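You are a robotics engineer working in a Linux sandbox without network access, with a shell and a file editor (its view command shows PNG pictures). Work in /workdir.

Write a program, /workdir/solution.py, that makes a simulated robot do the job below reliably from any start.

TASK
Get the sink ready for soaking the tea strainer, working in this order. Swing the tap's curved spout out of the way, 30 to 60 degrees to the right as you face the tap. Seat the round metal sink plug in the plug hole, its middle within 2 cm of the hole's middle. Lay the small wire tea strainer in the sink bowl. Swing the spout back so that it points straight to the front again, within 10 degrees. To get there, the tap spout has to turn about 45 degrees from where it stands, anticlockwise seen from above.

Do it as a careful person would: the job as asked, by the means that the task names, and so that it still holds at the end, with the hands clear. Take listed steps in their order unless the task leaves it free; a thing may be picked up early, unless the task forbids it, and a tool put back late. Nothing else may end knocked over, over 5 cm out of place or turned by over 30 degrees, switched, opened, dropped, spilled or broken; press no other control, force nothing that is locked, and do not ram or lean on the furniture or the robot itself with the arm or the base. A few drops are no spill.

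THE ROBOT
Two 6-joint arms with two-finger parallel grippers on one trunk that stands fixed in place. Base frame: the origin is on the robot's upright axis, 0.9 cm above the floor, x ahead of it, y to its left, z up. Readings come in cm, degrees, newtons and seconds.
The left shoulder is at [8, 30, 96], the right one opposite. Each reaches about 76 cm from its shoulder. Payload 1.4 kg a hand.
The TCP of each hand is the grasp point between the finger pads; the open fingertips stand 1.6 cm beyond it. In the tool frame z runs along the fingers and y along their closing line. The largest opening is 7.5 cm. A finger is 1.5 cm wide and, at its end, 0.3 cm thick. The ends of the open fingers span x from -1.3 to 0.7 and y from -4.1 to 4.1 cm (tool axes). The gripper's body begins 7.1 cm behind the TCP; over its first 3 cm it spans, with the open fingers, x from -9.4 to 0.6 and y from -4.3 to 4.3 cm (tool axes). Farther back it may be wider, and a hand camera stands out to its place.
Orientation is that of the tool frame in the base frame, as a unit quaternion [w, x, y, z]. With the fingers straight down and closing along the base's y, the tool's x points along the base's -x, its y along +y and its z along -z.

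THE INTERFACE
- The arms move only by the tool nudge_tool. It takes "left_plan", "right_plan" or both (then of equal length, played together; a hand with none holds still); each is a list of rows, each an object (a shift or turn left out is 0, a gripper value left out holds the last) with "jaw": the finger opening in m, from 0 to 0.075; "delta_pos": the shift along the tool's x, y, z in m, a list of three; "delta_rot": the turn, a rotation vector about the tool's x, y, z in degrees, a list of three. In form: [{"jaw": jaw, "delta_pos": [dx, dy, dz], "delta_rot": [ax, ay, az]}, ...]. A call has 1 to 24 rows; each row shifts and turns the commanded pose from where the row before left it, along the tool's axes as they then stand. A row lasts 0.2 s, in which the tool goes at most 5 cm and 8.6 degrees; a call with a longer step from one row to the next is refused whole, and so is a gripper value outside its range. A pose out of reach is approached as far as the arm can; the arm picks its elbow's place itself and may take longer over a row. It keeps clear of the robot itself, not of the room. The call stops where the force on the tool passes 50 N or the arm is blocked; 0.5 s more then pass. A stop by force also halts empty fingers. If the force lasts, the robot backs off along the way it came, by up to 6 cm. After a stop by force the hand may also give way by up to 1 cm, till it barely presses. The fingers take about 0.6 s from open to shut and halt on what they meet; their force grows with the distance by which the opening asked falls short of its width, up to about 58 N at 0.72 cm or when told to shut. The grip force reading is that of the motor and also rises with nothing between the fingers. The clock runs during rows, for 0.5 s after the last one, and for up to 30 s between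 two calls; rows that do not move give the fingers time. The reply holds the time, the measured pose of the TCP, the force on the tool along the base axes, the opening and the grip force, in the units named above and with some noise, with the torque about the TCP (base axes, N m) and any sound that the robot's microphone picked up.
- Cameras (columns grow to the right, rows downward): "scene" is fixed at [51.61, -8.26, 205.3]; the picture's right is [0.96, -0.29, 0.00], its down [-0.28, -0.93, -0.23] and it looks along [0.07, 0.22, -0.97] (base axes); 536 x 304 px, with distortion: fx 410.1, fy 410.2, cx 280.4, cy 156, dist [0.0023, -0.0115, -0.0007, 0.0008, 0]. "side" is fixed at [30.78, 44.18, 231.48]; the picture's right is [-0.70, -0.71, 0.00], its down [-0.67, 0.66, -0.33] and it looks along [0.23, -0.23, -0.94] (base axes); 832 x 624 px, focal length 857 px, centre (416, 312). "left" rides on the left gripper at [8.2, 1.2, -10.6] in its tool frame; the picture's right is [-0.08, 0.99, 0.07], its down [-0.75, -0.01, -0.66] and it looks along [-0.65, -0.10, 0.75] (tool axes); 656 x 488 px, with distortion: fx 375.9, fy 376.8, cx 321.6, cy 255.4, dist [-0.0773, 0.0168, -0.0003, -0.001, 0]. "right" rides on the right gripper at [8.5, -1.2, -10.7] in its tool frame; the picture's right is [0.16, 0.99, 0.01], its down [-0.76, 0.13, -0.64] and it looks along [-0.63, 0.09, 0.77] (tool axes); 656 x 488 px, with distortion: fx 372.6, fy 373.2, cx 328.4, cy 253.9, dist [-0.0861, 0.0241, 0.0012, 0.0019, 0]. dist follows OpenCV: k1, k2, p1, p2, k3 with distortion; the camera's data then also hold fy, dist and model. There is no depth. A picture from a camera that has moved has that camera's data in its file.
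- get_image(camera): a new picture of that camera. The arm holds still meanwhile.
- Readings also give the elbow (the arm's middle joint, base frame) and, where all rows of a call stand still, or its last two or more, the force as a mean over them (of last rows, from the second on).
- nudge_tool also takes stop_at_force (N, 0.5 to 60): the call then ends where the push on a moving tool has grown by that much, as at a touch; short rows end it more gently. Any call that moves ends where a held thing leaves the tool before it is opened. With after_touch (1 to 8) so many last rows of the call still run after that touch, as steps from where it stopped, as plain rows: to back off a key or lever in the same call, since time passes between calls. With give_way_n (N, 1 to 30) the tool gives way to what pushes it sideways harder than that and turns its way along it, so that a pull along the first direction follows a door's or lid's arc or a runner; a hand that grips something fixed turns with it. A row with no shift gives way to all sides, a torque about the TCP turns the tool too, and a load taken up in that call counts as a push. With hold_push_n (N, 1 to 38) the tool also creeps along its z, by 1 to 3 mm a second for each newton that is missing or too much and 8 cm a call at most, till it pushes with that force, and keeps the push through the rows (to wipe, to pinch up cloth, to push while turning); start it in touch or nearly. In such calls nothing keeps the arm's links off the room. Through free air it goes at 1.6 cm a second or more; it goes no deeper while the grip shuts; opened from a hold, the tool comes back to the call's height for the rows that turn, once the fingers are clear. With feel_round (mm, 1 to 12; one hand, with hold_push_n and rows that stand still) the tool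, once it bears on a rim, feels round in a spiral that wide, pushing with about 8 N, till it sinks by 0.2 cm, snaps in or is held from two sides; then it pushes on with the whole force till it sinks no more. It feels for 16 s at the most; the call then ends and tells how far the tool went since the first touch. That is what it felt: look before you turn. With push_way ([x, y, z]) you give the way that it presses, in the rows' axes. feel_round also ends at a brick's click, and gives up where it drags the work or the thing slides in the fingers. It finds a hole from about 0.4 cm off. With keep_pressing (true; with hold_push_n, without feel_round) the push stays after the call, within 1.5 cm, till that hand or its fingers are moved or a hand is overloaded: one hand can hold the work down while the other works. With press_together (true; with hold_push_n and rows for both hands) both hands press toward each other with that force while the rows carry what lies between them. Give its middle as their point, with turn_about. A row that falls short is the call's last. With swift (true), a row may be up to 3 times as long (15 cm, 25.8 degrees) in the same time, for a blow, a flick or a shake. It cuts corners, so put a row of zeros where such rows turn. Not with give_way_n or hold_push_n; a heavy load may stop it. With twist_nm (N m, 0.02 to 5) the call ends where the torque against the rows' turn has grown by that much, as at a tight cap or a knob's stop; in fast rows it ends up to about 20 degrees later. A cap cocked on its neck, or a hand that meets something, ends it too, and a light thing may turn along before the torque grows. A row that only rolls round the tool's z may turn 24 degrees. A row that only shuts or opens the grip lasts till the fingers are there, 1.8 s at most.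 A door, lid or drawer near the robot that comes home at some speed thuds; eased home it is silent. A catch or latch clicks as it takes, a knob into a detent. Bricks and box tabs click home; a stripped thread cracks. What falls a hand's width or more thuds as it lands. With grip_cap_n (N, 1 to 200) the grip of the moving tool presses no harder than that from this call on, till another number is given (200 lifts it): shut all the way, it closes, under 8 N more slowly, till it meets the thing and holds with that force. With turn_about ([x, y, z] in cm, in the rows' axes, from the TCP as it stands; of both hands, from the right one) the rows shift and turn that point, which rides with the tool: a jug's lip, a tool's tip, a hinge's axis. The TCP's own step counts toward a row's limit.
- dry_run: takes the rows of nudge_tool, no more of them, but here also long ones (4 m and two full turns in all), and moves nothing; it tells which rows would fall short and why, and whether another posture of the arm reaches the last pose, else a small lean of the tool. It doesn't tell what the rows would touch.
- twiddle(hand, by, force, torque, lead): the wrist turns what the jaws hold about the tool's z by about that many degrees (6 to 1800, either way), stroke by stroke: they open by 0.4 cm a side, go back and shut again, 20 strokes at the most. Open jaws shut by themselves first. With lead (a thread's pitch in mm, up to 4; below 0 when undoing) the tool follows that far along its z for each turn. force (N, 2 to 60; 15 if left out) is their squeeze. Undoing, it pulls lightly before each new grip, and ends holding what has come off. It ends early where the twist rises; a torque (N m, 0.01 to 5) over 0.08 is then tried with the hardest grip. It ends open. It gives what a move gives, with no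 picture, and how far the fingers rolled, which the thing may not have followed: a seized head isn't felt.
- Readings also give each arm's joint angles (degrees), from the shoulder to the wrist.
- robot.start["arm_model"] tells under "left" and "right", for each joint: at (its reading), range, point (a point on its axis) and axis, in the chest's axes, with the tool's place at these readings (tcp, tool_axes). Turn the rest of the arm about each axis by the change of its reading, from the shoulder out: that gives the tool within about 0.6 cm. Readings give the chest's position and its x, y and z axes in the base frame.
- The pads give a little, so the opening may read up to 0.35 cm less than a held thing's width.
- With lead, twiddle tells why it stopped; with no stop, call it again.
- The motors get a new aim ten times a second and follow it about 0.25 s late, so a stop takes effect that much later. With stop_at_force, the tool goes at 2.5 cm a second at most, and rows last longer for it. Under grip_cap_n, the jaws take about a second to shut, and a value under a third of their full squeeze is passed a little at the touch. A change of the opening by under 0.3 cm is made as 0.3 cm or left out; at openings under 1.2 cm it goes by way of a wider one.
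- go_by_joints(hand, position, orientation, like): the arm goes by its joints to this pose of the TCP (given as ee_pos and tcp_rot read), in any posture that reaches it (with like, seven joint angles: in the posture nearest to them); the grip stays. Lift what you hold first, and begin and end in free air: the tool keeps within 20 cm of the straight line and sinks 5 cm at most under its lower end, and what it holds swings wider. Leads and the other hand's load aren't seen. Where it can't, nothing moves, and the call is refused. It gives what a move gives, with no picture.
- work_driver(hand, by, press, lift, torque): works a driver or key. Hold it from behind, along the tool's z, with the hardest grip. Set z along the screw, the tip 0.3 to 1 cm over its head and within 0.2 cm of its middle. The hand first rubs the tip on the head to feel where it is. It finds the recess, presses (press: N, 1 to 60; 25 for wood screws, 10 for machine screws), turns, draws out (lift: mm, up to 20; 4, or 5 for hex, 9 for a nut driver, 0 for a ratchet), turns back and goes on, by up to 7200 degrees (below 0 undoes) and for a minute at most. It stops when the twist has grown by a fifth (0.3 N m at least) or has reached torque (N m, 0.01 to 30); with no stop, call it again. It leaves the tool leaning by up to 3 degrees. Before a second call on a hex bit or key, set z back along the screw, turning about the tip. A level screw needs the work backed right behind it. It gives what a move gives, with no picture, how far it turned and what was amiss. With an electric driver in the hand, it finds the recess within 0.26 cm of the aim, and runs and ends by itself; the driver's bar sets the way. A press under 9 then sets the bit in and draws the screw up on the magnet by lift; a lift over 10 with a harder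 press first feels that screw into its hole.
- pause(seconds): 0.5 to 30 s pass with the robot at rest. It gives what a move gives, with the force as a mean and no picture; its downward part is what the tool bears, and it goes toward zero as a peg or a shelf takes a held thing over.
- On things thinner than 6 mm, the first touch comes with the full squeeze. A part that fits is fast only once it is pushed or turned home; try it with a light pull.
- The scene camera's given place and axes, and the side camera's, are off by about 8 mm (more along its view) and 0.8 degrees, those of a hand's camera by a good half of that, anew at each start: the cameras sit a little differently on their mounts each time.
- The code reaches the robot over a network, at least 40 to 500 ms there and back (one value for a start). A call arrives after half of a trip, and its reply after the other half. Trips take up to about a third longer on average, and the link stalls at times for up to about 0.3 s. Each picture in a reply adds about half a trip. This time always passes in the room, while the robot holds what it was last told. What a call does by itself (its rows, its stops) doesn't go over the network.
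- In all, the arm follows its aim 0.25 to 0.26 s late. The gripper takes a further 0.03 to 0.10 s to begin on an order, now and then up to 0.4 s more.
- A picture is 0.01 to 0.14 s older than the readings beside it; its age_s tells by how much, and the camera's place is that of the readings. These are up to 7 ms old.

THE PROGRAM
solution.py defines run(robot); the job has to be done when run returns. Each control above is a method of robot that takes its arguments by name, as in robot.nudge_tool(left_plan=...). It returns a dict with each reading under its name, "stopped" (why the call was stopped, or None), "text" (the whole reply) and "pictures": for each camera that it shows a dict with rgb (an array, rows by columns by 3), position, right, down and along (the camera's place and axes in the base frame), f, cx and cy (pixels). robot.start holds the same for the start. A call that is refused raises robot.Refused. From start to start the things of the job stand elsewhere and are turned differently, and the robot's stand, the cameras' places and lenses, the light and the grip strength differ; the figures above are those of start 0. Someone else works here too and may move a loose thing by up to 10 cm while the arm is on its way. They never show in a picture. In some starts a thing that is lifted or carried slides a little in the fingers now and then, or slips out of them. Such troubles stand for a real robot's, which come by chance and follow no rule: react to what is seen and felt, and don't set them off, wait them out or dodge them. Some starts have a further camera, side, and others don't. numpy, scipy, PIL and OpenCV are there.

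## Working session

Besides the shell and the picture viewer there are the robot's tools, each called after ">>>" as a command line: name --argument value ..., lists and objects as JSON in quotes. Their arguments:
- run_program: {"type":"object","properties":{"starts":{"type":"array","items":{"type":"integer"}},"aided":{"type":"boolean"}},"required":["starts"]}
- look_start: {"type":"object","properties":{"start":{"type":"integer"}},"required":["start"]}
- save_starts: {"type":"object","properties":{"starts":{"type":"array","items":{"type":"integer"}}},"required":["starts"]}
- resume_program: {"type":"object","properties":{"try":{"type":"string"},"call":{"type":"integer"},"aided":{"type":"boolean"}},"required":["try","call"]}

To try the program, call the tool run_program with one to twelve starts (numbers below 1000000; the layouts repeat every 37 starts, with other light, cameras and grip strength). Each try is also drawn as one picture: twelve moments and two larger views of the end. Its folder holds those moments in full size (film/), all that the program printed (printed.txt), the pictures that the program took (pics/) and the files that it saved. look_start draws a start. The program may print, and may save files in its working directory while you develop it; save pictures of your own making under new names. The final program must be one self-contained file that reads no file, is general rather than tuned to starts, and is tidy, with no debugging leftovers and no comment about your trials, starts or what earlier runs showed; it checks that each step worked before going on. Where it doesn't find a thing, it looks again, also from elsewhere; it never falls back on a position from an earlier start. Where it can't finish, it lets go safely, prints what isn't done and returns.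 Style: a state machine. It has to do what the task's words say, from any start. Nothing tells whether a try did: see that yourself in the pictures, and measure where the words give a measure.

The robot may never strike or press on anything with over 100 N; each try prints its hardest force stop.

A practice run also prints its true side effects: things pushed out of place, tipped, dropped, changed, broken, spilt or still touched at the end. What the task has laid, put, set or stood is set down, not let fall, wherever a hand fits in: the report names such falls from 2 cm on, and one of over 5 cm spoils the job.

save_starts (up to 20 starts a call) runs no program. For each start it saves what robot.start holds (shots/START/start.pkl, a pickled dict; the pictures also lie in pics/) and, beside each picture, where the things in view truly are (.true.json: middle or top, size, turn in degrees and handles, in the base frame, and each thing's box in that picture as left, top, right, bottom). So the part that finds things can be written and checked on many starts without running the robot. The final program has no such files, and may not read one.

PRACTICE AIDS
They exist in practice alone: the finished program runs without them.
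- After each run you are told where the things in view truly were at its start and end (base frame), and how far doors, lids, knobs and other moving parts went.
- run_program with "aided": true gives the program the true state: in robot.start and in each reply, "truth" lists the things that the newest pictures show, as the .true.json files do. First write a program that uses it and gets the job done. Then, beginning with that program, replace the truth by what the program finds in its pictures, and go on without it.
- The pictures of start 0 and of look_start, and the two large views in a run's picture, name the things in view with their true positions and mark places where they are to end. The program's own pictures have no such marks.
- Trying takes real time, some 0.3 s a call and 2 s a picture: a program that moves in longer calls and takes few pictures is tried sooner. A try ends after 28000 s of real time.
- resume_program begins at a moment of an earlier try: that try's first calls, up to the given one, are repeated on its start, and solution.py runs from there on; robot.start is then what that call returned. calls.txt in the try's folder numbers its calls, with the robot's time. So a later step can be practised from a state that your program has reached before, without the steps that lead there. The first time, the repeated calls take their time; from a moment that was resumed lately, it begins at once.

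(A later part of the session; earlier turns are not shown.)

```bash
cd /workdir && ls && cat build.sh && wc -l src/* && ls runs | tail -20
```

```text
build.sh
bundle.py
chk.py
data.py
dev.py
edit.py
grips.py
mont.py
pics
prep.py
q.py
runs
shots
showlog.py
solution.py
src
start0
t1.py
t10.py
t11.py
t12.py
t13.py
t14.py
t15.py
t16.py
t17.py
t18.py
t19.py
t2.py
t20.py
t21.py
t22.py
t23.py
t24.py
t25.py
t26.py
t27.py
t28.py
t29.py
t3.py
t30.py
t31.py
t32.py
t33.py
t34.py
t35.py
t36.py
t37.py
t38.py
t39.py
t4.py
t40.py
t41.py
t42.py
t43.py
t44.py
t45.py
t46.py
t47.py
t48.py
t49.py
t5.py
t50.py
t51.py
t52.py
t53.py
t54.py
t6.py
t7.py
t8.py
t9.py
tmp
tr.sh
trace.txt
tune.py
#!/bin/sh
# build.sh [extra dev files]: no argument = the clean program
cd /workdir; cat src/[a-w]_*.py > solution.py
for f in "$@"; do cat src/$f.py >> solution.py; done
python -c "import solution"
   191 src/a_geom.py
   172 src/b_view.py
   101 src/c_room.py
   403 src/d_arm.py
   116 src/e_find.py
   136 src/f_things.py
   225 src/g_plan.py
   354 src/h_job.py
    23 src/x1.py
    32 src/x2.py
    23 src/x3.py
    13 src/x4.py
    25 src/x5.py
    34 src/x6.py
     9 src/x7.py
     4 src/x_blind.py
    30 src/x_common.py
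    79 src/x_dev.py
    16 src/x_drop.py
     3 src/x_noside.py
    24 src/x_resume.py
  2013 total
040_start3040
040_start3041
040_start3042
040_start3043
040_start3074
041_start3036
041_start3043
042_start3036
043_start3036
044_start3036
045_start3036
046_start3036
047_start3036
048_start3043
049_start3043
050_start3043
051_start3043
052_start3036
053_start3036
054_start3036
```

```bash
cd /workdir && cat src/h_job.py
```

```text
# ---------------------------------------------------------------- the job

class State(Enum):
    FIND_SINK = auto()
    SWING_AWAY = auto()
    FIND_PLUG = auto()
    DRAG_PLUG = auto()
    TAKE_PLUG = auto()
    SEAT_PLUG = auto()
    PRESS_PLUG = auto()
    FIND_STRAINER = auto()
    DRAG_STRAINER = auto()
    TAKE_STRAINER = auto()
    LAY_STRAINER = auto()
    CHECK_PLUG = auto()
    SWING_BACK = auto()
    DONE = auto()
    GIVE_UP = auto()


STEPS = ("swinging the spout away", "seating the plug", "laying the strainer in the bowl", "swinging the spout back")
AFTER_SETBACK = {State.DRAG_PLUG: State.FIND_PLUG, State.TAKE_PLUG: State.FIND_PLUG, State.PRESS_PLUG: State.FIND_PLUG,
                 State.DRAG_STRAINER: State.FIND_STRAINER, State.TAKE_STRAINER: State.FIND_STRAINER}
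MOST_VISITS = 10
SPOUT_AWAY, SPOUT_FRONT = (35, 55), 6
PLUG_SEATED, PLUG_STILL_SEATED = 1.0, 1.7
SINK_MARKS = np.r_[rounded_box((0, 0), (18, 22), 5, COUNTER, 10), grid((-2, 14), (-15, 0, 15), [0])]
TAP_MARKS = np.r_[grid([18], (-20, 0, 20), [COUNTER]), grid([10], (-25, 25), [COUNTER])]
FLOOR_SPOTS = grid((-14, -7, 0, 7, 14), (-18, -9, 0, 9, 18), [0])
COUNTER_BACK = grid((15, 22), np.arange(-60, -39, 5), COUNTER + np.arange(3, 20, 5), [4])
COUNTER_SPOTS = np.r_[grid((-19, -5, 9), (-27, -38, -50), [COUNTER + 2]), circle(7, COUNTER + 2, 12, (-3, -38, 0))]


class Job:
    """The state machine. Each state is the method of its name, which returns the next state or raises a Setback."""

    def __init__(self, robot):
        self.robot, self.world = robot, World()
        self.arms = [Arm(robot, side, self.world) for side in ("left", "right")]
        self.plug, self.strainer = Plug(self.world), Strainer(self.world)
        self.arm, self.oriented = None, set()
        self.held = None
        self.green, self.bottle_score = np.zeros(len(COUNTER_CELLS)), 0.45
        self.visits, self.steps_done = Counter(), 0

    def run(self):
        state = State.FIND_SINK
        while state not in (State.DONE, State.GIVE_UP):
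            self.visits[state] += 1
            if self.visits[state] > MOST_VISITS:
                state = State.GIVE_UP
            else:
                state = self.attempt(getattr(self, state.name.lower())) or AFTER_SETBACK.get(state, state)
        if self.arm:
            self.attempt(self.let_go)
            self.attempt(self.arm.park)
        print("Done." if state is State.DONE else "Not done: " + "; ".join(STEPS[self.steps_done:]) + ".")

    def attempt(self, action):
        try:
            return action()
        except (Setback, self.robot.Refused) as setback:
            print(f"Setback in {action.__name__}: {setback}")
            return None

    # ------------------------------------------------------------ states

    def find_sink(self):
        views = [self.fixed_view(camera) for camera in ("scene", "side") if camera in self.robot.start["pictures"]]
        if self.visits[State.FIND_SINK] > 2:
            views += [arm.look_out() for arm in self.arms]
        fits = []
        for view in views:
            sink, score = find_sink(view)
            if score > 0.66:
                fits.append(sink)
                view.frame = inverse(sink) @ view.frame
                self.note_green(Edges(view), 1.0)
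        if not fits:
            raise Setback("the sink is not to be seen")
        self.world.sink = between(fits[0], fits[-1], [0.5])[0]
        self.world.loose["trunk"] = placed_spheres(inverse(self.world.sink), grid([0], [0], (90, 105, 120), [14]))
        self.world.loose["tall things"] = COUNTER_BACK
        return State.SWING_AWAY

    def swing_away(self):
        if not SPOUT_AWAY[0] <= self.measure_spout() <= SPOUT_AWAY[1]:
            self.swing((45, 41, 38))
            return State.SWING_AWAY
        self.steps_done = 1
        return State.FIND_PLUG

    def find_plug(self):
        seated = self.plug_within(PLUG_SEATED + 0.07 * self.visits[State.SEAT_PLUG])
        if not seated or (not self.plug.set_by_hand and self.visits[State.TAKE_PLUG] < 5):
            return State.TAKE_PLUG
        self.steps_done = 2
        return State.FIND_STRAINER

    def drag_plug(self):
        self.drag(self.plug)
        return State.FIND_PLUG

    def take_plug(self):
        return State.SEAT_PLUG if self.take(self.plug) else State.DRAG_PLUG

    def seat_plug(self):
        self.plug.set_by_hand = self.set_down(self.plug)
        return State.PRESS_PLUG if self.plug.set_by_hand else State.FIND_PLUG

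    def press_plug(self):
        self.arm.press(carry(self.plug.frame, PLUG_TOP), 10)
        return State.FIND_PLUG

    def find_strainer(self):
        areas = (COUNTER_SPOTS, FLOOR_SPOTS)
        self.locate(self.strainer, *(reversed(areas) if self.strainer.in_bowl() else areas))
        if not self.strainer.in_bowl() or (not self.strainer.set_by_hand and self.visits[State.TAKE_STRAINER] < 5):
            return State.TAKE_STRAINER
        self.steps_done = 3
        return State.CHECK_PLUG

    def drag_strainer(self):
        self.drag(self.strainer)
        return State.FIND_STRAINER

    def take_strainer(self):
        return State.LAY_STRAINER if self.take(self.strainer) else State.DRAG_STRAINER

    def lay_strainer(self):
        self.strainer.set_by_hand = self.set_down(self.strainer)
        return State.FIND_STRAINER

    def check_plug(self):
        if self.plug_within(PLUG_STILL_SEATED):
            return State.SWING_BACK
        self.steps_done = 1
        return State.TAKE_PLUG

    def swing_back(self):
        if abs(self.measure_spout()) <= SPOUT_FRONT:
            return State.DONE
        self.swing((1,))
        return State.SWING_BACK

    # ------------------------------------------------------------ the arms

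    def other(self, arm):
        return self.arms[arm is self.arms[0]]

    def nearest(self, point):
        return min(self.arms, key=lambda arm: np.linalg.norm((arm.foot - point)[:2]) - 8 * (arm is self.arm))

    def use(self, arm):
        """Frees the hands, gets the other arm out of the way, and has this one learn where it stands."""
        self.let_go()
        other = self.other(arm)
        if arm is not self.arm:
            arm.note_place()
            if other is self.arm or box_distance(other.tool[:3, 3], (0, -15), (-FRONT, 45)) < 0:
                other.park()
            other.note_place()
            self.arm = arm
        if arm.side not in self.oriented:
            if arm.inspect(SINK_MARKS, 45, -Z)[1] < 0.7:
                arm.shun_viewpoint()
                raise Setback(f"the {arm.side} hand does not see the sink")
            self.oriented.add(arm.side)
        if other.side not in self.oriented:
            other.learn_sink_from(arm)
        return arm

    def let_go(self):
        """Lowers what the hand may hold onto the surface beneath, and takes the fingers off it."""
        arm = self.arm
        if arm and arm.way_out:
            if arm.holds():
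                load = placed_spheres(arm.tool, arm.load)
                arm.settle(shifted(arm.tool, -(load[:, 2] - load[:, 3] - level_under(load)).min() * Z))
            arm.release()

    # ------------------------------------------------------------ looking

    def fixed_view(self, camera):
        return View(self.robot.get_image(camera=camera)["pictures"][camera])

    def note_green(self, edges, weight):
        self.green += weight * green_cells(edges)
        self.world.loose["sponge and brush"] = np.insert(COUNTER_CELLS[self.green > 0] - 0.7 * Z, 3, 1.8, axis=1)

    def measure_spout(self):
        line = spout_line(self.world.spout)
        arm = self.use(self.nearest(line[-1]))
        way = 3 * turn(Z, 0.5 * self.world.spout) @ X - 1.5 * Z
        angle, score = find_spout(arm.inspect(np.r_[line[12::3], TAP_MARKS], 34, way)[0])
        if score < 0.13:
            arm.shun_viewpoint()
            raise Setback("the spout is not to be seen")
        self.world.spout = angle
        return np.degrees(angle)

    def look_down(self, points, distance, steepness):
        """Takes a picture of some points from above, and notes what stands about on the counter."""
        edges, _ = self.use(self.nearest(points.mean(0))).inspect(points, distance, -steepness * Z)
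        if level_under(points.mean(0)) and edges.view.frame[2, 3] > COUNTER + 15:
            self.note_green(edges, 0.4)
            bottle, score = find_bottle(edges)
            if score > self.bottle_score:
                self.bottle_score = score
                self.world.loose["tall things"] = grid(bottle[:1], bottle[1:2], COUNTER + np.arange(2, 19, 2), [3.8])
        return edges

    def sweep(self, thing, spots):
        """Looks over an area from one viewpoint after another, and yields frames at which the thing may be."""
        unseen = spots
        for _ in range(3):
            edges = self.look_down(unseen, 33, 6)
            self.arm.shun_viewpoint()
            eye = edges.view.frame[:3, 3]
            seen = ((sample(edges.open, edges.view.project(unseen)) > 0.5) & in_sight(unseen, eye)
                    & (unit(eye - unseen)[:, 2] > 0.6))
            unseen = spots if seen.all() else unseen[~seen]
            frame, score = likeliest(thing.scan(edges, spots.mean(0)))
            if score > thing.worth_a_look:
                yield frame

    def locate(self, thing, *areas):
        """Looks closely where the thing was last, then at each guess from a search of the areas, till it shows."""
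        known = [] if thing.frame is None else [thing.frame]
        for guess in chain(known, *[self.sweep(thing, spots) for spots in areas]):
            points = carry(guess, thing.spheres[:, :3])
            edges = self.look_down(np.r_[points, circle(6, 0, 6, points.mean(0))], 25, 3)
            fits = [(frame, score + 0.1 * (score > 0 and gap(frame, guess)[0] < 2.5))
                    for frame, score in thing.scan(edges, guess[:3, 3])]
            frame, score = likeliest(fits)
            if score > 0.5:
                thing.put(frame)
                return
            self.arm.shun_viewpoint()
        raise Setback(f"the {thing.name} is not to be seen")

    def plug_within(self, limit):
        """Whether the plug lies that near the hole's middle. A near miss is measured again against the whole sink."""
        self.locate(self.plug, FLOOR_SPOTS)
        if limit < self.plug.off_hole() < 3:
            frame = self.plug.refit(self.look_down(SINK_MARKS, 40, 3))
            if frame is not None:
                self.plug.put(frame)
        return self.plug.off_hole() <= limit

    # ------------------------------------------------------------ handling

    def swing(self, targets):
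        """Leads the spout by its mouth to the first of the angles (degrees) that an arm reaches well."""
        start = self.world.spout
        plans = [(plan_swing(arm, start, np.radians(target))[0] + 0.3 * abs(target - targets[0]), arm, target)
                 for target in targets for arm in self.arms]
        _, arm, target = min(plans, key=lambda plan: plan[0] - 0.5 * (plan[1] is self.arm))
        cost, tools = plan_swing(self.use(arm), start, np.radians(target))
        if cost == np.inf:
            raise Setback(f"the {arm.side} arm does not reach the spout")
        arm.jaw = WIDE
        arm.approach(tools[0], WAY_TO_SPOUT)
        tools = tools @ pose(pos=-arm.grasp(tools[0], 20))
        if not 1.2 < arm.opening < 3.5:
            raise Setback("the fingers missed the spout")
        try:
            arm.glide(*tools[1:], pace=1.3)
            arm.settle(tools[-1], 1.3)
        finally:
            self.world.spout = bearing(TAP - arm.tool[:3, 3])
        arm.release()

    def confirm(self, thing, edges):
        """The thing's frame in a picture from close by. If it doesn't show, that is a setback, once for each place."""
        frame = thing.refit(edges)
        if frame is None and (thing.missed_at is None or gap(thing.missed_at, thing.frame)[0] > 1.5):
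            thing.missed_at = thing.frame
            raise Setback(f"the {thing.name} does not show where it was")
        return thing.frame if frame is None else frame

    def hover(self, thing, tool):
        """Stops short of a tool pose and measures once more where the thing lies."""
        points = carry(thing.frame, thing.spheres[:, :3])
        self.arm.travel(self.arm.viewpoint_near(backed(tool, *2 * WAY_IN), points, thing.frame[:3, 2]))
        thing.put(self.confirm(thing, self.arm.look()[0]))

    def grasp(self, thing, tool, force):
        self.arm.approach(tool, WAY_IN)
        self.confirm(thing, self.arm.glance())
        thing.failed_tools.append(tool)
        return self.arm.grasp(tool, force)

    def drag(self, thing):
        """Draws a thing that lies too far off for a proper grip nearer with the fingertips."""
        arm = self.use(min(self.arms, key=lambda each: (thing.plan_drag(each)[0], each is not self.arm)))
        arm.jaw = thing.drag_jaw
        cost, way = thing.plan_drag(arm)
        if cost < np.inf:
            self.hover(thing, way[0])
            cost, way = thing.plan_drag(arm)
        if cost == np.inf:
            raise Setback(f"no arm reaches the {thing.name}")
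        self.grasp(thing, way[0], 15)
        arm.glide(*shifted(np.array(way[1:]), (arm.tool - way[0])[:3, 3]), pace=0.7, push=thing.drag_push)
        thing.put(shifted(thing.frame, (way[-1] - way[0])[:3, 3]))
        arm.release()

    def take(self, thing):
        """Grips a thing with the arm that does it best; tells whether any arm reaches it."""
        plans = [(*thing.plan_grip(arm, thing.places(self.other(arm))), arm) for arm in self.arms]
        cost, choice, arm = min(plans, key=lambda plan: plan[0] - (plan[2] is self.arm))
        if cost == np.inf:
            return False
        grips = thing.grips()
        self.use(arm).jaw = grips.jaws[choice]
        self.hover(thing, grips.tools[choice])
        grips, choice = thing.grips(), thing.adjust_grip(arm, choice)
        self.held = shifted(grips.held[choice], self.grasp(thing, grips.tools[choice], 30))
        if arm.opening < 0.1 or abs(arm.opening - grips.widths[choice]) > 0.9:
            raise Setback(f"the fingers missed the {thing.name}")
        thing.failed_tools.pop()
        del self.world.loose[thing.name]
        arm.load = placed_spheres(self.held, thing.spheres)
        return True

    def set_down(self, thing):
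        """Carries the held thing to its place, presses it lightly down and lets go; tells whether it was still held."""
        arm = self.arm
        if not arm.holds():
            frame = arm.tool @ self.held
            thing.put(shifted(frame, (level_under(frame[:3, 3]) + 1 - frame[2, 3]) * Z))
            arm.release()
            return False
        cost, place = thing.plan_place(arm, self.held, thing.places(self.other(arm)))
        if cost == np.inf:
            self.let_go()
            return False
        arm.glide(shifted(arm.tool, 2.5 * Z))
        arm.travel(arm.postures(shifted(place, 2.5 * Z))[0], pace=2.0, margin=2.0)
        arm.look()
        arm.settle(shifted(place, 1.2 * Z))
        arm.settle(place)
        arm.glide(arm.tool, push=thing.seat_push)
        kept = arm.holds()
        thing.put(arm.tool @ self.held)
        arm.release()
        return kept


def run(robot):
    Job(robot).run()
```

```bash
cd /workdir && cat src/d_arm.py
```

```text
# ---------------------------------------------------------------- moving

WIDE = 7.5


class Setback(Exception):
    """A step did not work out and may be tried again."""


class World:
    """What is known of the room: the sink's frame, the spout's angle and spheres round loose things."""

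    def __init__(self):
        self.sink = None
        self.spout = 0.0
        self.loose = {}

    def loose_distance(self, points, ignore=()):
        return np.min([np.full(points.shape[:-1], np.inf)]
                      + [spheres_distance(points, spheres) for name, spheres in self.loose.items()
                         if name not in ignore and len(spheres)], 0)

    def distance(self, points, ignore=()):
        distance = np.minimum(room_distance(points), self.loose_distance(points, ignore))
        return distance if "spout" in ignore else np.minimum(distance, spout_distance(points, self.spout))


def leg(first, last):
    return np.linspace(first, last, int(np.abs(last - first).max() / 0.02) + 2)


def shortest_way(nodes, free):
    """Free postures from the first node to the second by way of the others, or None."""
    cost = np.linalg.norm((nodes[:, None] - nodes) * [5, 4, 3, 2, 2, 1], axis=2) + 0.3
    for _ in range(3000):
        total, toward_goal = csgraph.dijkstra(cost, indices=1, return_predecessors=True)
        if not np.isfinite(total[0]):
            break
        way, node = [nodes[:1]], 0
        while node != 1:
            step = toward_goal[node]
            way.append(leg(nodes[node], nodes[step])[1:])
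            if not (free(way[-1][::6]).all() and free(way[-1]).all()):
                cost[node, step] = cost[step, node] = np.inf
                break
            node = step
        else:
            return np.concatenate(way)
    return None


class Arm:
    """One arm with its camera. Poses are in the sink frame unless they are called measured or commanded.

    The readings differ from the truth by errors in the sink's pose (6), the joints (6) and the hand (6),
    which a Kalman filter learns from the sink's outline in each picture.
    """

    DOUBT = np.r_[1.8, 1.8, 1.5, np.radians([0.3, 0.3, 1.2, 0.4, 0.5, 0.3, 1.8, 1.5, 2.5]),
                  0.35, 0.35, 0.35, np.radians([0.35, 0.35, 0.35])]
    FRICTION = np.radians([0.15, 0.7, 0.4, 0.2, 0.2, 0.1])
    STIFFNESS = np.array([8000, 8000, 8000, 2000, 1000, 1000])
    MOST_LEAD, STRETCHED = 3.0, 0.9
    TUCKED = np.radians([0, -22, 108, 84, 90, 0])

    def __init__(self, robot, side, world):
        self.robot, self.side, self.world = robot, side, world
        self.kin = Kinematics(robot.start["arm_model"][side], np.array(robot.start["chest position"]))
        self.read(robot.start)
        self.commanded, self.looked_from = self.measured, self.joints
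        self.jaw, self.way_out = WIDE, None
        self.lens = View(robot.start["pictures"][side])
        self.mount = inverse(self.measured) @ self.lens.frame
        self.camera = fit_camera(robot.start["pictures"][side], self.mount, self.opening)
        self.body = arm_spheres(self.kin)
        self.load = np.zeros((0, 4))
        self.errors, self.doubt = np.zeros(18), np.diag(self.DOUBT ** 2)
        self.poor_eyes = []
        self.random = np.random.default_rng(0)

    def read(self, reply):
        w, x, y, z = reply[self.side + "_tcp_rot"]
        self.measured = pose(Rotation.from_quat([x, y, z, w]).as_matrix(), reply[self.side + "_ee_pos"])
        self.joints = np.radians(reply[self.side + "_joint angles"])[Kinematics.USED]
        self.opening = reply[self.side + "_width"]
        self.force = np.array(reply[self.side + "_ft_force"])
        self.reply = reply

    def to_sink(self, errors=None):
        errors = self.errors if errors is None else errors
        return inverse(self.world.sink @ small_pose(errors[..., :6]))

    def tool_at(self, joints, errors=None):
        errors = self.errors if errors is None else errors
        return self.to_sink(errors) @ self.kin.forward(joints + errors[..., 6:12]) @ small_pose(errors[..., 12:])

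    @property
    def tool(self):
        return (self.tool_at(self.joints) @ inverse(self.kin.forward(self.joints)))[0] @ self.measured

    @property
    def foot(self):
        return carry(self.to_sink(), self.kin.foot)

    def solve(self, tools):
        """The joint readings at which the tool truly has these poses, and their room (below 0: out of reach)."""
        joints, reached = self.kin.solve(inverse(self.to_sink()) @ tools @ inverse(small_pose(self.errors[12:])))
        joints = joints - self.errors[6:12]
        return joints, np.where(reached, self.kin.room(joints), -1.0)

    def postures(self, tools):
        """Joint readings for tool poses, with the fingers pitched farther out where the arm is too short for one.

        A stretched forearm that is drawn back over the sink's rim hooks on it. So till it is clear, the fingers
        are pitched down instead of bending the elbow.
        """
        tools = np.reshape(tools, (-1, 1, 4, 4))
        angles = np.radians(np.arange(-60, 151) / 5)
        joints, room = self.solve(pitched(tools, tools[-1, 0, :3, 3] - self.foot, angles))
        elbow, bends = self.joints[2] - 0.03 * self.leans(), joints[:, 2]
        costs = np.where((room > 0.015) & (bends > min(self.kin.limits[2, 0] + 0.17, elbow - 0.02)), 0, np.inf)
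        if elbow < self.STRETCHED:
            costs += 10 * np.maximum(bends - elbow, 0) * (self.limb_clearance(joints) < 2)
        costs = costs.reshape(len(tools), -1) + np.abs(angles)
        if costs.min(1).max() == np.inf:
            raise Setback(f"the {self.side} arm does not reach")
        return joints[costs.argmin(1) + len(angles) * np.arange(len(tools))]

    def glance(self):
        view = View(self.robot.get_image(camera=self.side)["pictures"][self.side])
        self.measured = view.frame @ inverse(self.mount)
        view.frame = self.tool @ self.camera
        return Edges(view, hand_mask(view, self.camera, self.opening))

    def look(self):
        """Takes a picture and learns from it where the hand is; gives its edges and the sink's score."""
        edges = self.glance()
        kept = np.r_[np.ones(12), np.full(6, np.exp(-np.linalg.norm(self.joints - self.looked_from) / 1.5))]
        self.looked_from, self.errors = self.joints, kept * self.errors
        self.doubt = np.outer(kept, kept) * self.doubt + np.diag((1 - kept ** 2) * self.DOUBT ** 2)
        nudged = inverse(self.tool_at(self.joints)) @ self.tool_at(self.joints, self.errors + 1e-4 * np.eye(18))
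        effect = np.c_[nudged[:, :3, 3], rotvec(nudged[:, :3, :3])].T / 1e-4
        scatter, tool = np.linalg.cholesky(effect @ self.doubt @ effect.T), self.tool

        def place(values):
            return tool @ inverse(tool @ small_pose(values @ scatter.T))

        values, score, firmness = fit_sink(edges, place, np.ones(6))
        if score > 0.3:
            gain = self.doubt @ effect.T @ inverse(scatter).T
            share = firmness @ inverse(firmness + np.eye(6))
            self.errors = self.errors + gain @ share @ values
            self.doubt = self.doubt - gain @ share @ gain.T
        edges.view.frame = self.tool @ self.camera
        return edges, score

    def learn_sink_from(self, other):
        self.errors = np.r_[other.errors[:6], np.zeros(12)]
        self.doubt = block_diag(2 * other.doubt[:6, :6], np.diag(self.DOUBT[6:] ** 2))

    def look_out(self):
        """Draws the hand up and in, and gives a coarse view from there of what lies ahead, in the base frame."""
        lookout = self.kin.forward(np.radians([0, -35, 105, 70, 90, 0]))[0]
        raised = pose(self.measured[:3, :3], (*self.measured[:2, 3], max(self.measured[2, 3], 100)))
        self.play([raised, *between(raised, lookout, np.linspace(0.1, 1, 10))])
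        picture = self.robot.get_image(camera=self.side)["pictures"][self.side]
        smaller = {name: picture[name] / 2 for name in ("f", "fy", "cx", "cy") if name in picture}
        return View({**picture, **smaller, "rgb": cv2.pyrDown(np.uint8(picture["rgb"]))})

    def holds(self):
        return len(self.load) > 0 and self.opening > 0.1

    def leans(self):
        return "leant on" in self.reply["text"]

    def note_place(self):
        points, radii = self.spheres(self.joints)
        self.world.loose[self.side] = np.c_[points[0], radii + 2]

    def spheres(self, joints, opening=None):
        """Spheres round the arm in each posture. Given an opening, the parts that are meant to touch are left out."""
        fingers = np.r_[finger_spheres(self.jaw), self.load] if opening is None else finger_spheres(opening, tips=False)
        hand = placed_spheres(self.kin.tool, np.r_[camera_spheres(self.camera), fingers])
        rows = np.r_[self.body, np.c_[np.full(len(hand), 5), hand]]
        links = (self.to_sink() @ self.kin.links(joints + self.errors[6:12]))[:, :, :3]
        points = np.empty((len(links), len(rows), 3))
        for link in range(1, 6):
            on = rows[:, 0] == link
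            points[:, on] = (links[:, link] @ np.c_[rows[on, 1:4], np.ones(on.sum())].T).transpose(0, 2, 1)
        return points, rows[:, 4]

    def clearance(self, joints, ignore=(), opening=None):
        points, radii = self.spheres(joints, opening)
        return (self.world.distance(points, (self.side, *ignore)) - radii).min(1)

    def limb_clearance(self, joints):
        """The clearance of the upper arm and the forearm from the sink unit."""
        points, radii = self.spheres(joints)
        limb = np.flatnonzero(self.body[:, 0] <= 2)
        return (room_distance(points[:, limb]) - radii[limb]).min(1)

    def strain(self, tools, ignore, opening=4.5, slack=0.0):
        """What poses cost for lying near the room or the joints' limits; infinite where they can't be had."""
        joints, room = self.solve(tools)
        cost, fine = np.full(len(room), np.inf), room > 0.04
        if fine.any():
            clearance = self.clearance(joints[fine], ignore, opening) + slack
            cost[fine] = np.interp(clearance, (0.2, 0.6, 1.0, 1.7, 2.7), (13, 6, 3, 1, 0), left=np.inf)
        return cost + 100 * np.maximum(0.2 - room, 0) ** 2 + 12 * np.maximum(0.75 - joints[:, 2], 0) ** 2

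    def route(self, goal, margin):
        """Postures that lead from here to the goal through free air; a load stays over the counter or the bowl."""
        ends = np.array([self.joints, goal])
        end_tools = self.kin.forward(ends)
        end_room = self.clearance(ends)
        brink = min(FRONT + 10, self.tool_at(ends)[:, 0, 3].min() - 2) if len(self.load) else -np.inf

        def free(joints):
            away = np.linalg.norm(self.kin.forward(joints)[:, None, :3, 3] - end_tools[:, :3, 3], axis=2)
            needed = np.minimum(margin, (end_room - 0.3 + 0.15 * away).min(1))
            return (self.clearance(joints) >= needed) & (self.tool_at(joints)[:, 0, 3] > brink)

        near = np.repeat(end_tools, 600, 0)
        widths = self.random.uniform(0.2, 1, (len(near), 1))
        swings = Rotation.from_rotvec(widths * self.random.normal(0, 0.45, (len(near), 3))).as_matrix()
        shifts = widths * self.random.uniform((-16, -12, 0), (10, 12, 34), (len(near), 3))
        vias, reached = self.kin.solve(pose(swings @ near[:, :3, :3], near[:, :3, 3] + shifts))
        vias = self.random.permutation(vias[reached & (self.kin.room(vias) > 0.06)])
        way = shortest_way(np.r_[ends, vias[free(vias)][:140]], free)
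        if way is None:
            raise Setback(f"no free way for the {self.side} arm")
        for _ in range(25):
            first, last = np.sort(self.random.choice(len(way), 2, replace=False))
            shortcut = leg(way[first], way[last])
            if free(shortcut).all():
                way = np.r_[way[:first], shortcut, way[last + 1:]]
        return way

    def play(self, aims, rest=1, **options):
        """Runs the tool through commanded poses, with the fingers at jaw."""
        rows, last = [], self.commanded
        for aim in list(aims) + [aims[-1]] * rest:
            far, angle = gap(last, aim)
            count = max(1, int(np.ceil(max(far / 4.5, angle / 8))))
            for step in between(last, aim, np.arange(1, count + 1) / count):
                delta = inverse(last) @ step
                rows.append(({"delta_pos": (delta[:3, 3] / 100).tolist(), "jaw": self.jaw / 100,
                              "delta_rot": np.degrees(rotvec(delta[:3, :3])).tolist()}, step))
                last = step
        for first in range(0, len(rows), 24):
            plan, steps = zip(*rows[first:first + 24])
            reply = self.robot.nudge_tool(**{self.side + "_plan": list(plan)}, **options)
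            self.read(reply)
            self.commanded = steps[-1]
            if "left the tool" in reply["text"]:
                self.load = self.load[:0]
            if reply["stopped"] or "out of reach" in reply["text"] or "commanded pose is now" in reply["text"]:
                self.commanded = self.measured
                raise Setback(f"the {self.side} arm was stopped: {reply['stopped'] or 'out of reach'}")

    def set_jaw(self, opening, **options):
        self.jaw = opening
        self.play([self.commanded], rest=3, **options)

    def trailing(self):
        """How far the tool trails its command (shift and turn), and each joint's likely share in that."""
        offset = twist(self.measured, self.measured if self.leans() else self.commanded)
        offset /= max(1, np.linalg.norm(offset[:3]) / self.MOST_LEAD)
        effect, spread = self.kin.effects(self.joints)[0], np.diag((1.3 * self.FRICTION) ** 2)
        noise = np.diag(np.repeat((0.2, 0.006), 3) ** 2)
        return offset, spread @ effect.T @ np.linalg.solve(effect @ spread @ effect.T + noise, offset)

    def glide(self, *goals, pace=1.0, push=0):
        """Eases straight through poses, aiming ahead by as much as the soft joints trail their command.

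        With push (N), the joints are wound up to press straight down that hard meanwhile.
        """
        offset, lag = self.trailing()
        shares, lead = np.linspace(0.1, 1, 10), np.zeros(6)
        aims, run = self.kin.solve(self.measured)[0], [0.0]
        for first, last in zip((self.tool, *goals), goals):
            joints = self.postures(between(first, last, shares)) + lead
            step = joints[-1] - aims[-1]
            more = np.clip(step / 0.012, -1, 1) * np.maximum(0.9 * self.FRICTION - np.sign(step) * (lag + lead), 0)
            aims, lead = np.r_[aims, joints + np.outer(shares, more)], lead + more
            far, angle = gap(first, last)
            elbow_runs = 16 * np.abs(np.diff(aims[-len(shares) - 1:, 2]))
            run = np.r_[run, run[-1] + np.maximum(elbow_runs, max(far, angle / 3, 0.01) / len(shares)).cumsum()]
        beats = np.linspace(0, 1, max(7, int(1.6 * run[-1] / pace) + 4))
        aims = resampled(aims, run, run[-1] * beats ** 2 * (3 - 2 * beats))
        if push:
            pushes = push * np.r_[0.25, 0.5, 0.75, np.ones(len(aims)), 0.7, 0.35, 0]
            aims = np.pad(aims, ((3, 3), (0, 0)), "edge")
            aims -= pushes[:, None] * self.kin.effects(aims)[:, 2] / self.STIFFNESS
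        tools, ahead = self.kin.forward(np.clip(aims, *self.kin.limits.T)), small_pose(offset)
        self.play(pose(ahead[:3, :3] @ tools[:, :3, :3], ahead[:3, 3] + tools[:, :3, 3]))

    def settle(self, goal, within=0.5):
        for tries in range(3):
            if gap(self.tool, goal)[0] < within or (tries and self.leans()):
                break
            self.glide(goal)

    def travel(self, joints, pace=3.5, margin=2.5):
        """Goes to a posture through free air, the slower the nearer it comes to anything."""
        if self.joints[2] < self.STRETCHED and self.limb_clearance(self.joints)[0] < 1.2:
            self.glide(shifted(self.tool, 4 * Z))
        postures = self.route(joints, margin)
        way, paces = self.kin.forward(postures), np.clip(0.5 * self.clearance(postures), 1.3, pace)
        aims, last = [], self.commanded
        for step, following, most in zip(way[1:-1], way[2:], paces[2:]):
            far, angle = gap(last, following)
            if far > most or angle > 2.2 * most:
                aims.append(step)
                last = step
        self.play(aims + [way[-1]])

    def park(self):
        """Draws the hand in to the shoulder, high up and to the side where there is room."""
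        outward = -np.sign(self.kin.foot[1]) * np.radians([35, 20, 50, 5, -10, -25])
        postures = self.TUCKED + np.outer(outward, np.eye(6)[0])
        self.travel(postures[np.minimum(self.clearance(postures), 9).argmax()])

    def approach(self, tool, way_in):
        """Comes to an offset (back, up) from a pose, from twice as far."""
        outside = backed(tool, *2 * way_in)
        if max(gap(self.tool, outside)) > 3:
            self.travel(self.postures(outside)[0])
        self.way_out = (self.jaw, way_in)
        self.settle(drawn_out(tool, *way_in), 0.6)

    def grasp(self, tool, force):
        """Goes on to the pose and shuts the fingers; tells where on the pads the point aimed at lies."""
        self.settle(tool, 0.45)
        self.set_jaw(0, grip_cap_n=force)
        return carry(inverse(self.tool), tool[:3, 3]) * (1, 0, 1)

    def release(self):
        """Opens the fingers, but not so far that they wedge in anything, and leaves the way they came."""
        (jaw, way_out), self.way_out, self.load = self.way_out, None, self.load[:0]
        shut = self.opening
        self.set_jaw(jaw)
        if self.opening < jaw - 0.4:
            self.set_jaw((shut + self.opening) / 2)
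        self.glide(drawn_out(self.tool, *way_out), backed(self.tool, *2 * way_out), pace=1.5)

    def press(self, point, force):
        """Presses down on a point just beneath the hand with the shut fingertips."""
        above = self.tool
        tool = shifted(above, point - carry(above, FINGERTIP))
        self.set_jaw(0)
        self.settle(shifted(tool, 1.2 * Z), 0.4)
        self.glide(tool)
        self.glide(self.tool, push=force)
        self.glide(shifted(self.tool, 2 * Z), above, pace=1.5)

    def framing(self, points, cameras, border):
        """How much of a border (pixels) lies between each point and the fingers or the picture's edge."""
        local = (points - cameras[:, None, :3, 3]) @ cameras[:, :3, :3]
        covered = np.pad(hand_mask(self.lens, self.camera, self.jaw)[1:-1, 1:-1], 1, constant_values=True)
        freedom = np.float32(np.minimum(ndimage.distance_transform_edt(~covered) / border, 1))
        return sample(freedom, self.lens.project(local, np.eye(4)))

    def viewpoint_near(self, tool, points, normal):
        """The posture for a tool pose, drawn back and pitched down as far as it takes to show a flat thing's face."""
        options = grid(np.radians(np.arange(0, 31, 5)), np.arange(0, 9, 2), np.arange(0, 7, 2))
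        tools = pitched(backed(tool, options[:, 1:2], options[:, 2:]), tool[:3, 3] - self.foot, -options[:, 0])
        (joints, room), cameras = self.solve(tools), tools @ self.camera
        steepness = np.minimum(np.abs(unit(cameras[:, :3, 3] - points.mean(0)) @ normal), 0.5)
        scores = 1 + 4 * self.framing(points, cameras, 10).mean(1) + 6 * steepness - options @ (1.5, 0.08, 0.08)
        usable = (room > 0.03) & (self.clearance(joints) > 1.5)
        return joints[(scores * usable).argmax()] if usable.any() else self.postures(tool)[0]

    def viewpoint(self, points, distance, way):
        """A posture in which the hand camera shows the points from about that far, looking about that way."""
        middle = points.mean(0)
        ahead = carry(self.world.sink, middle) - self.kin.foot
        yaw = self.kin.at[0] + (bearing(ahead) - self.kin.heading) * self.kin.axes[0, 2]
        centre = np.array([yaw, 0.3, 1.35, 0.8, np.pi / 2, 0])
        joints = centre + self.random.uniform(-1, 1, (40000, 6)) * (0.7, 0.9, 0.75, 0.65, 0.8, 1.6)
        cameras = self.tool_at(joints) @ self.camera
        sight = middle - cameras[:, :3, 3]
        shown = self.framing(points, cameras, 30)
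        scores = (unit(sight) @ way - 2 * np.abs(np.log(np.linalg.norm(sight, axis=1) / distance))
                  - 0.15 * np.abs(joints - self.joints).sum(1) - 0.15 * np.abs(joints - centre)[:, 4:].sum(1))
        for eye in self.poor_eyes:
            scores -= 0.3 * np.maximum(8 - np.linalg.norm(cameras[:, :3, 3] - eye, axis=1), 0)
        best = np.argsort(-scores - 6 * shown.mean(1))[:2500]
        best = best[self.clearance(joints[best]) > 3.5]
        if not len(best):
            raise Setback(f"no viewpoint for the {self.side} hand")
        scores = [scores[k] + 6 * (shown[k] * in_sight(points, cameras[k, :3, 3])).mean() for k in best]
        return joints[best[np.argmax(scores)]]

    def inspect(self, points, distance, way):
        self.jaw = WIDE
        self.travel(self.viewpoint(points, distance, way))
        return self.look()

    def shun_viewpoint(self):
        self.poor_eyes.append((self.tool @ self.camera)[:3, 3])
```

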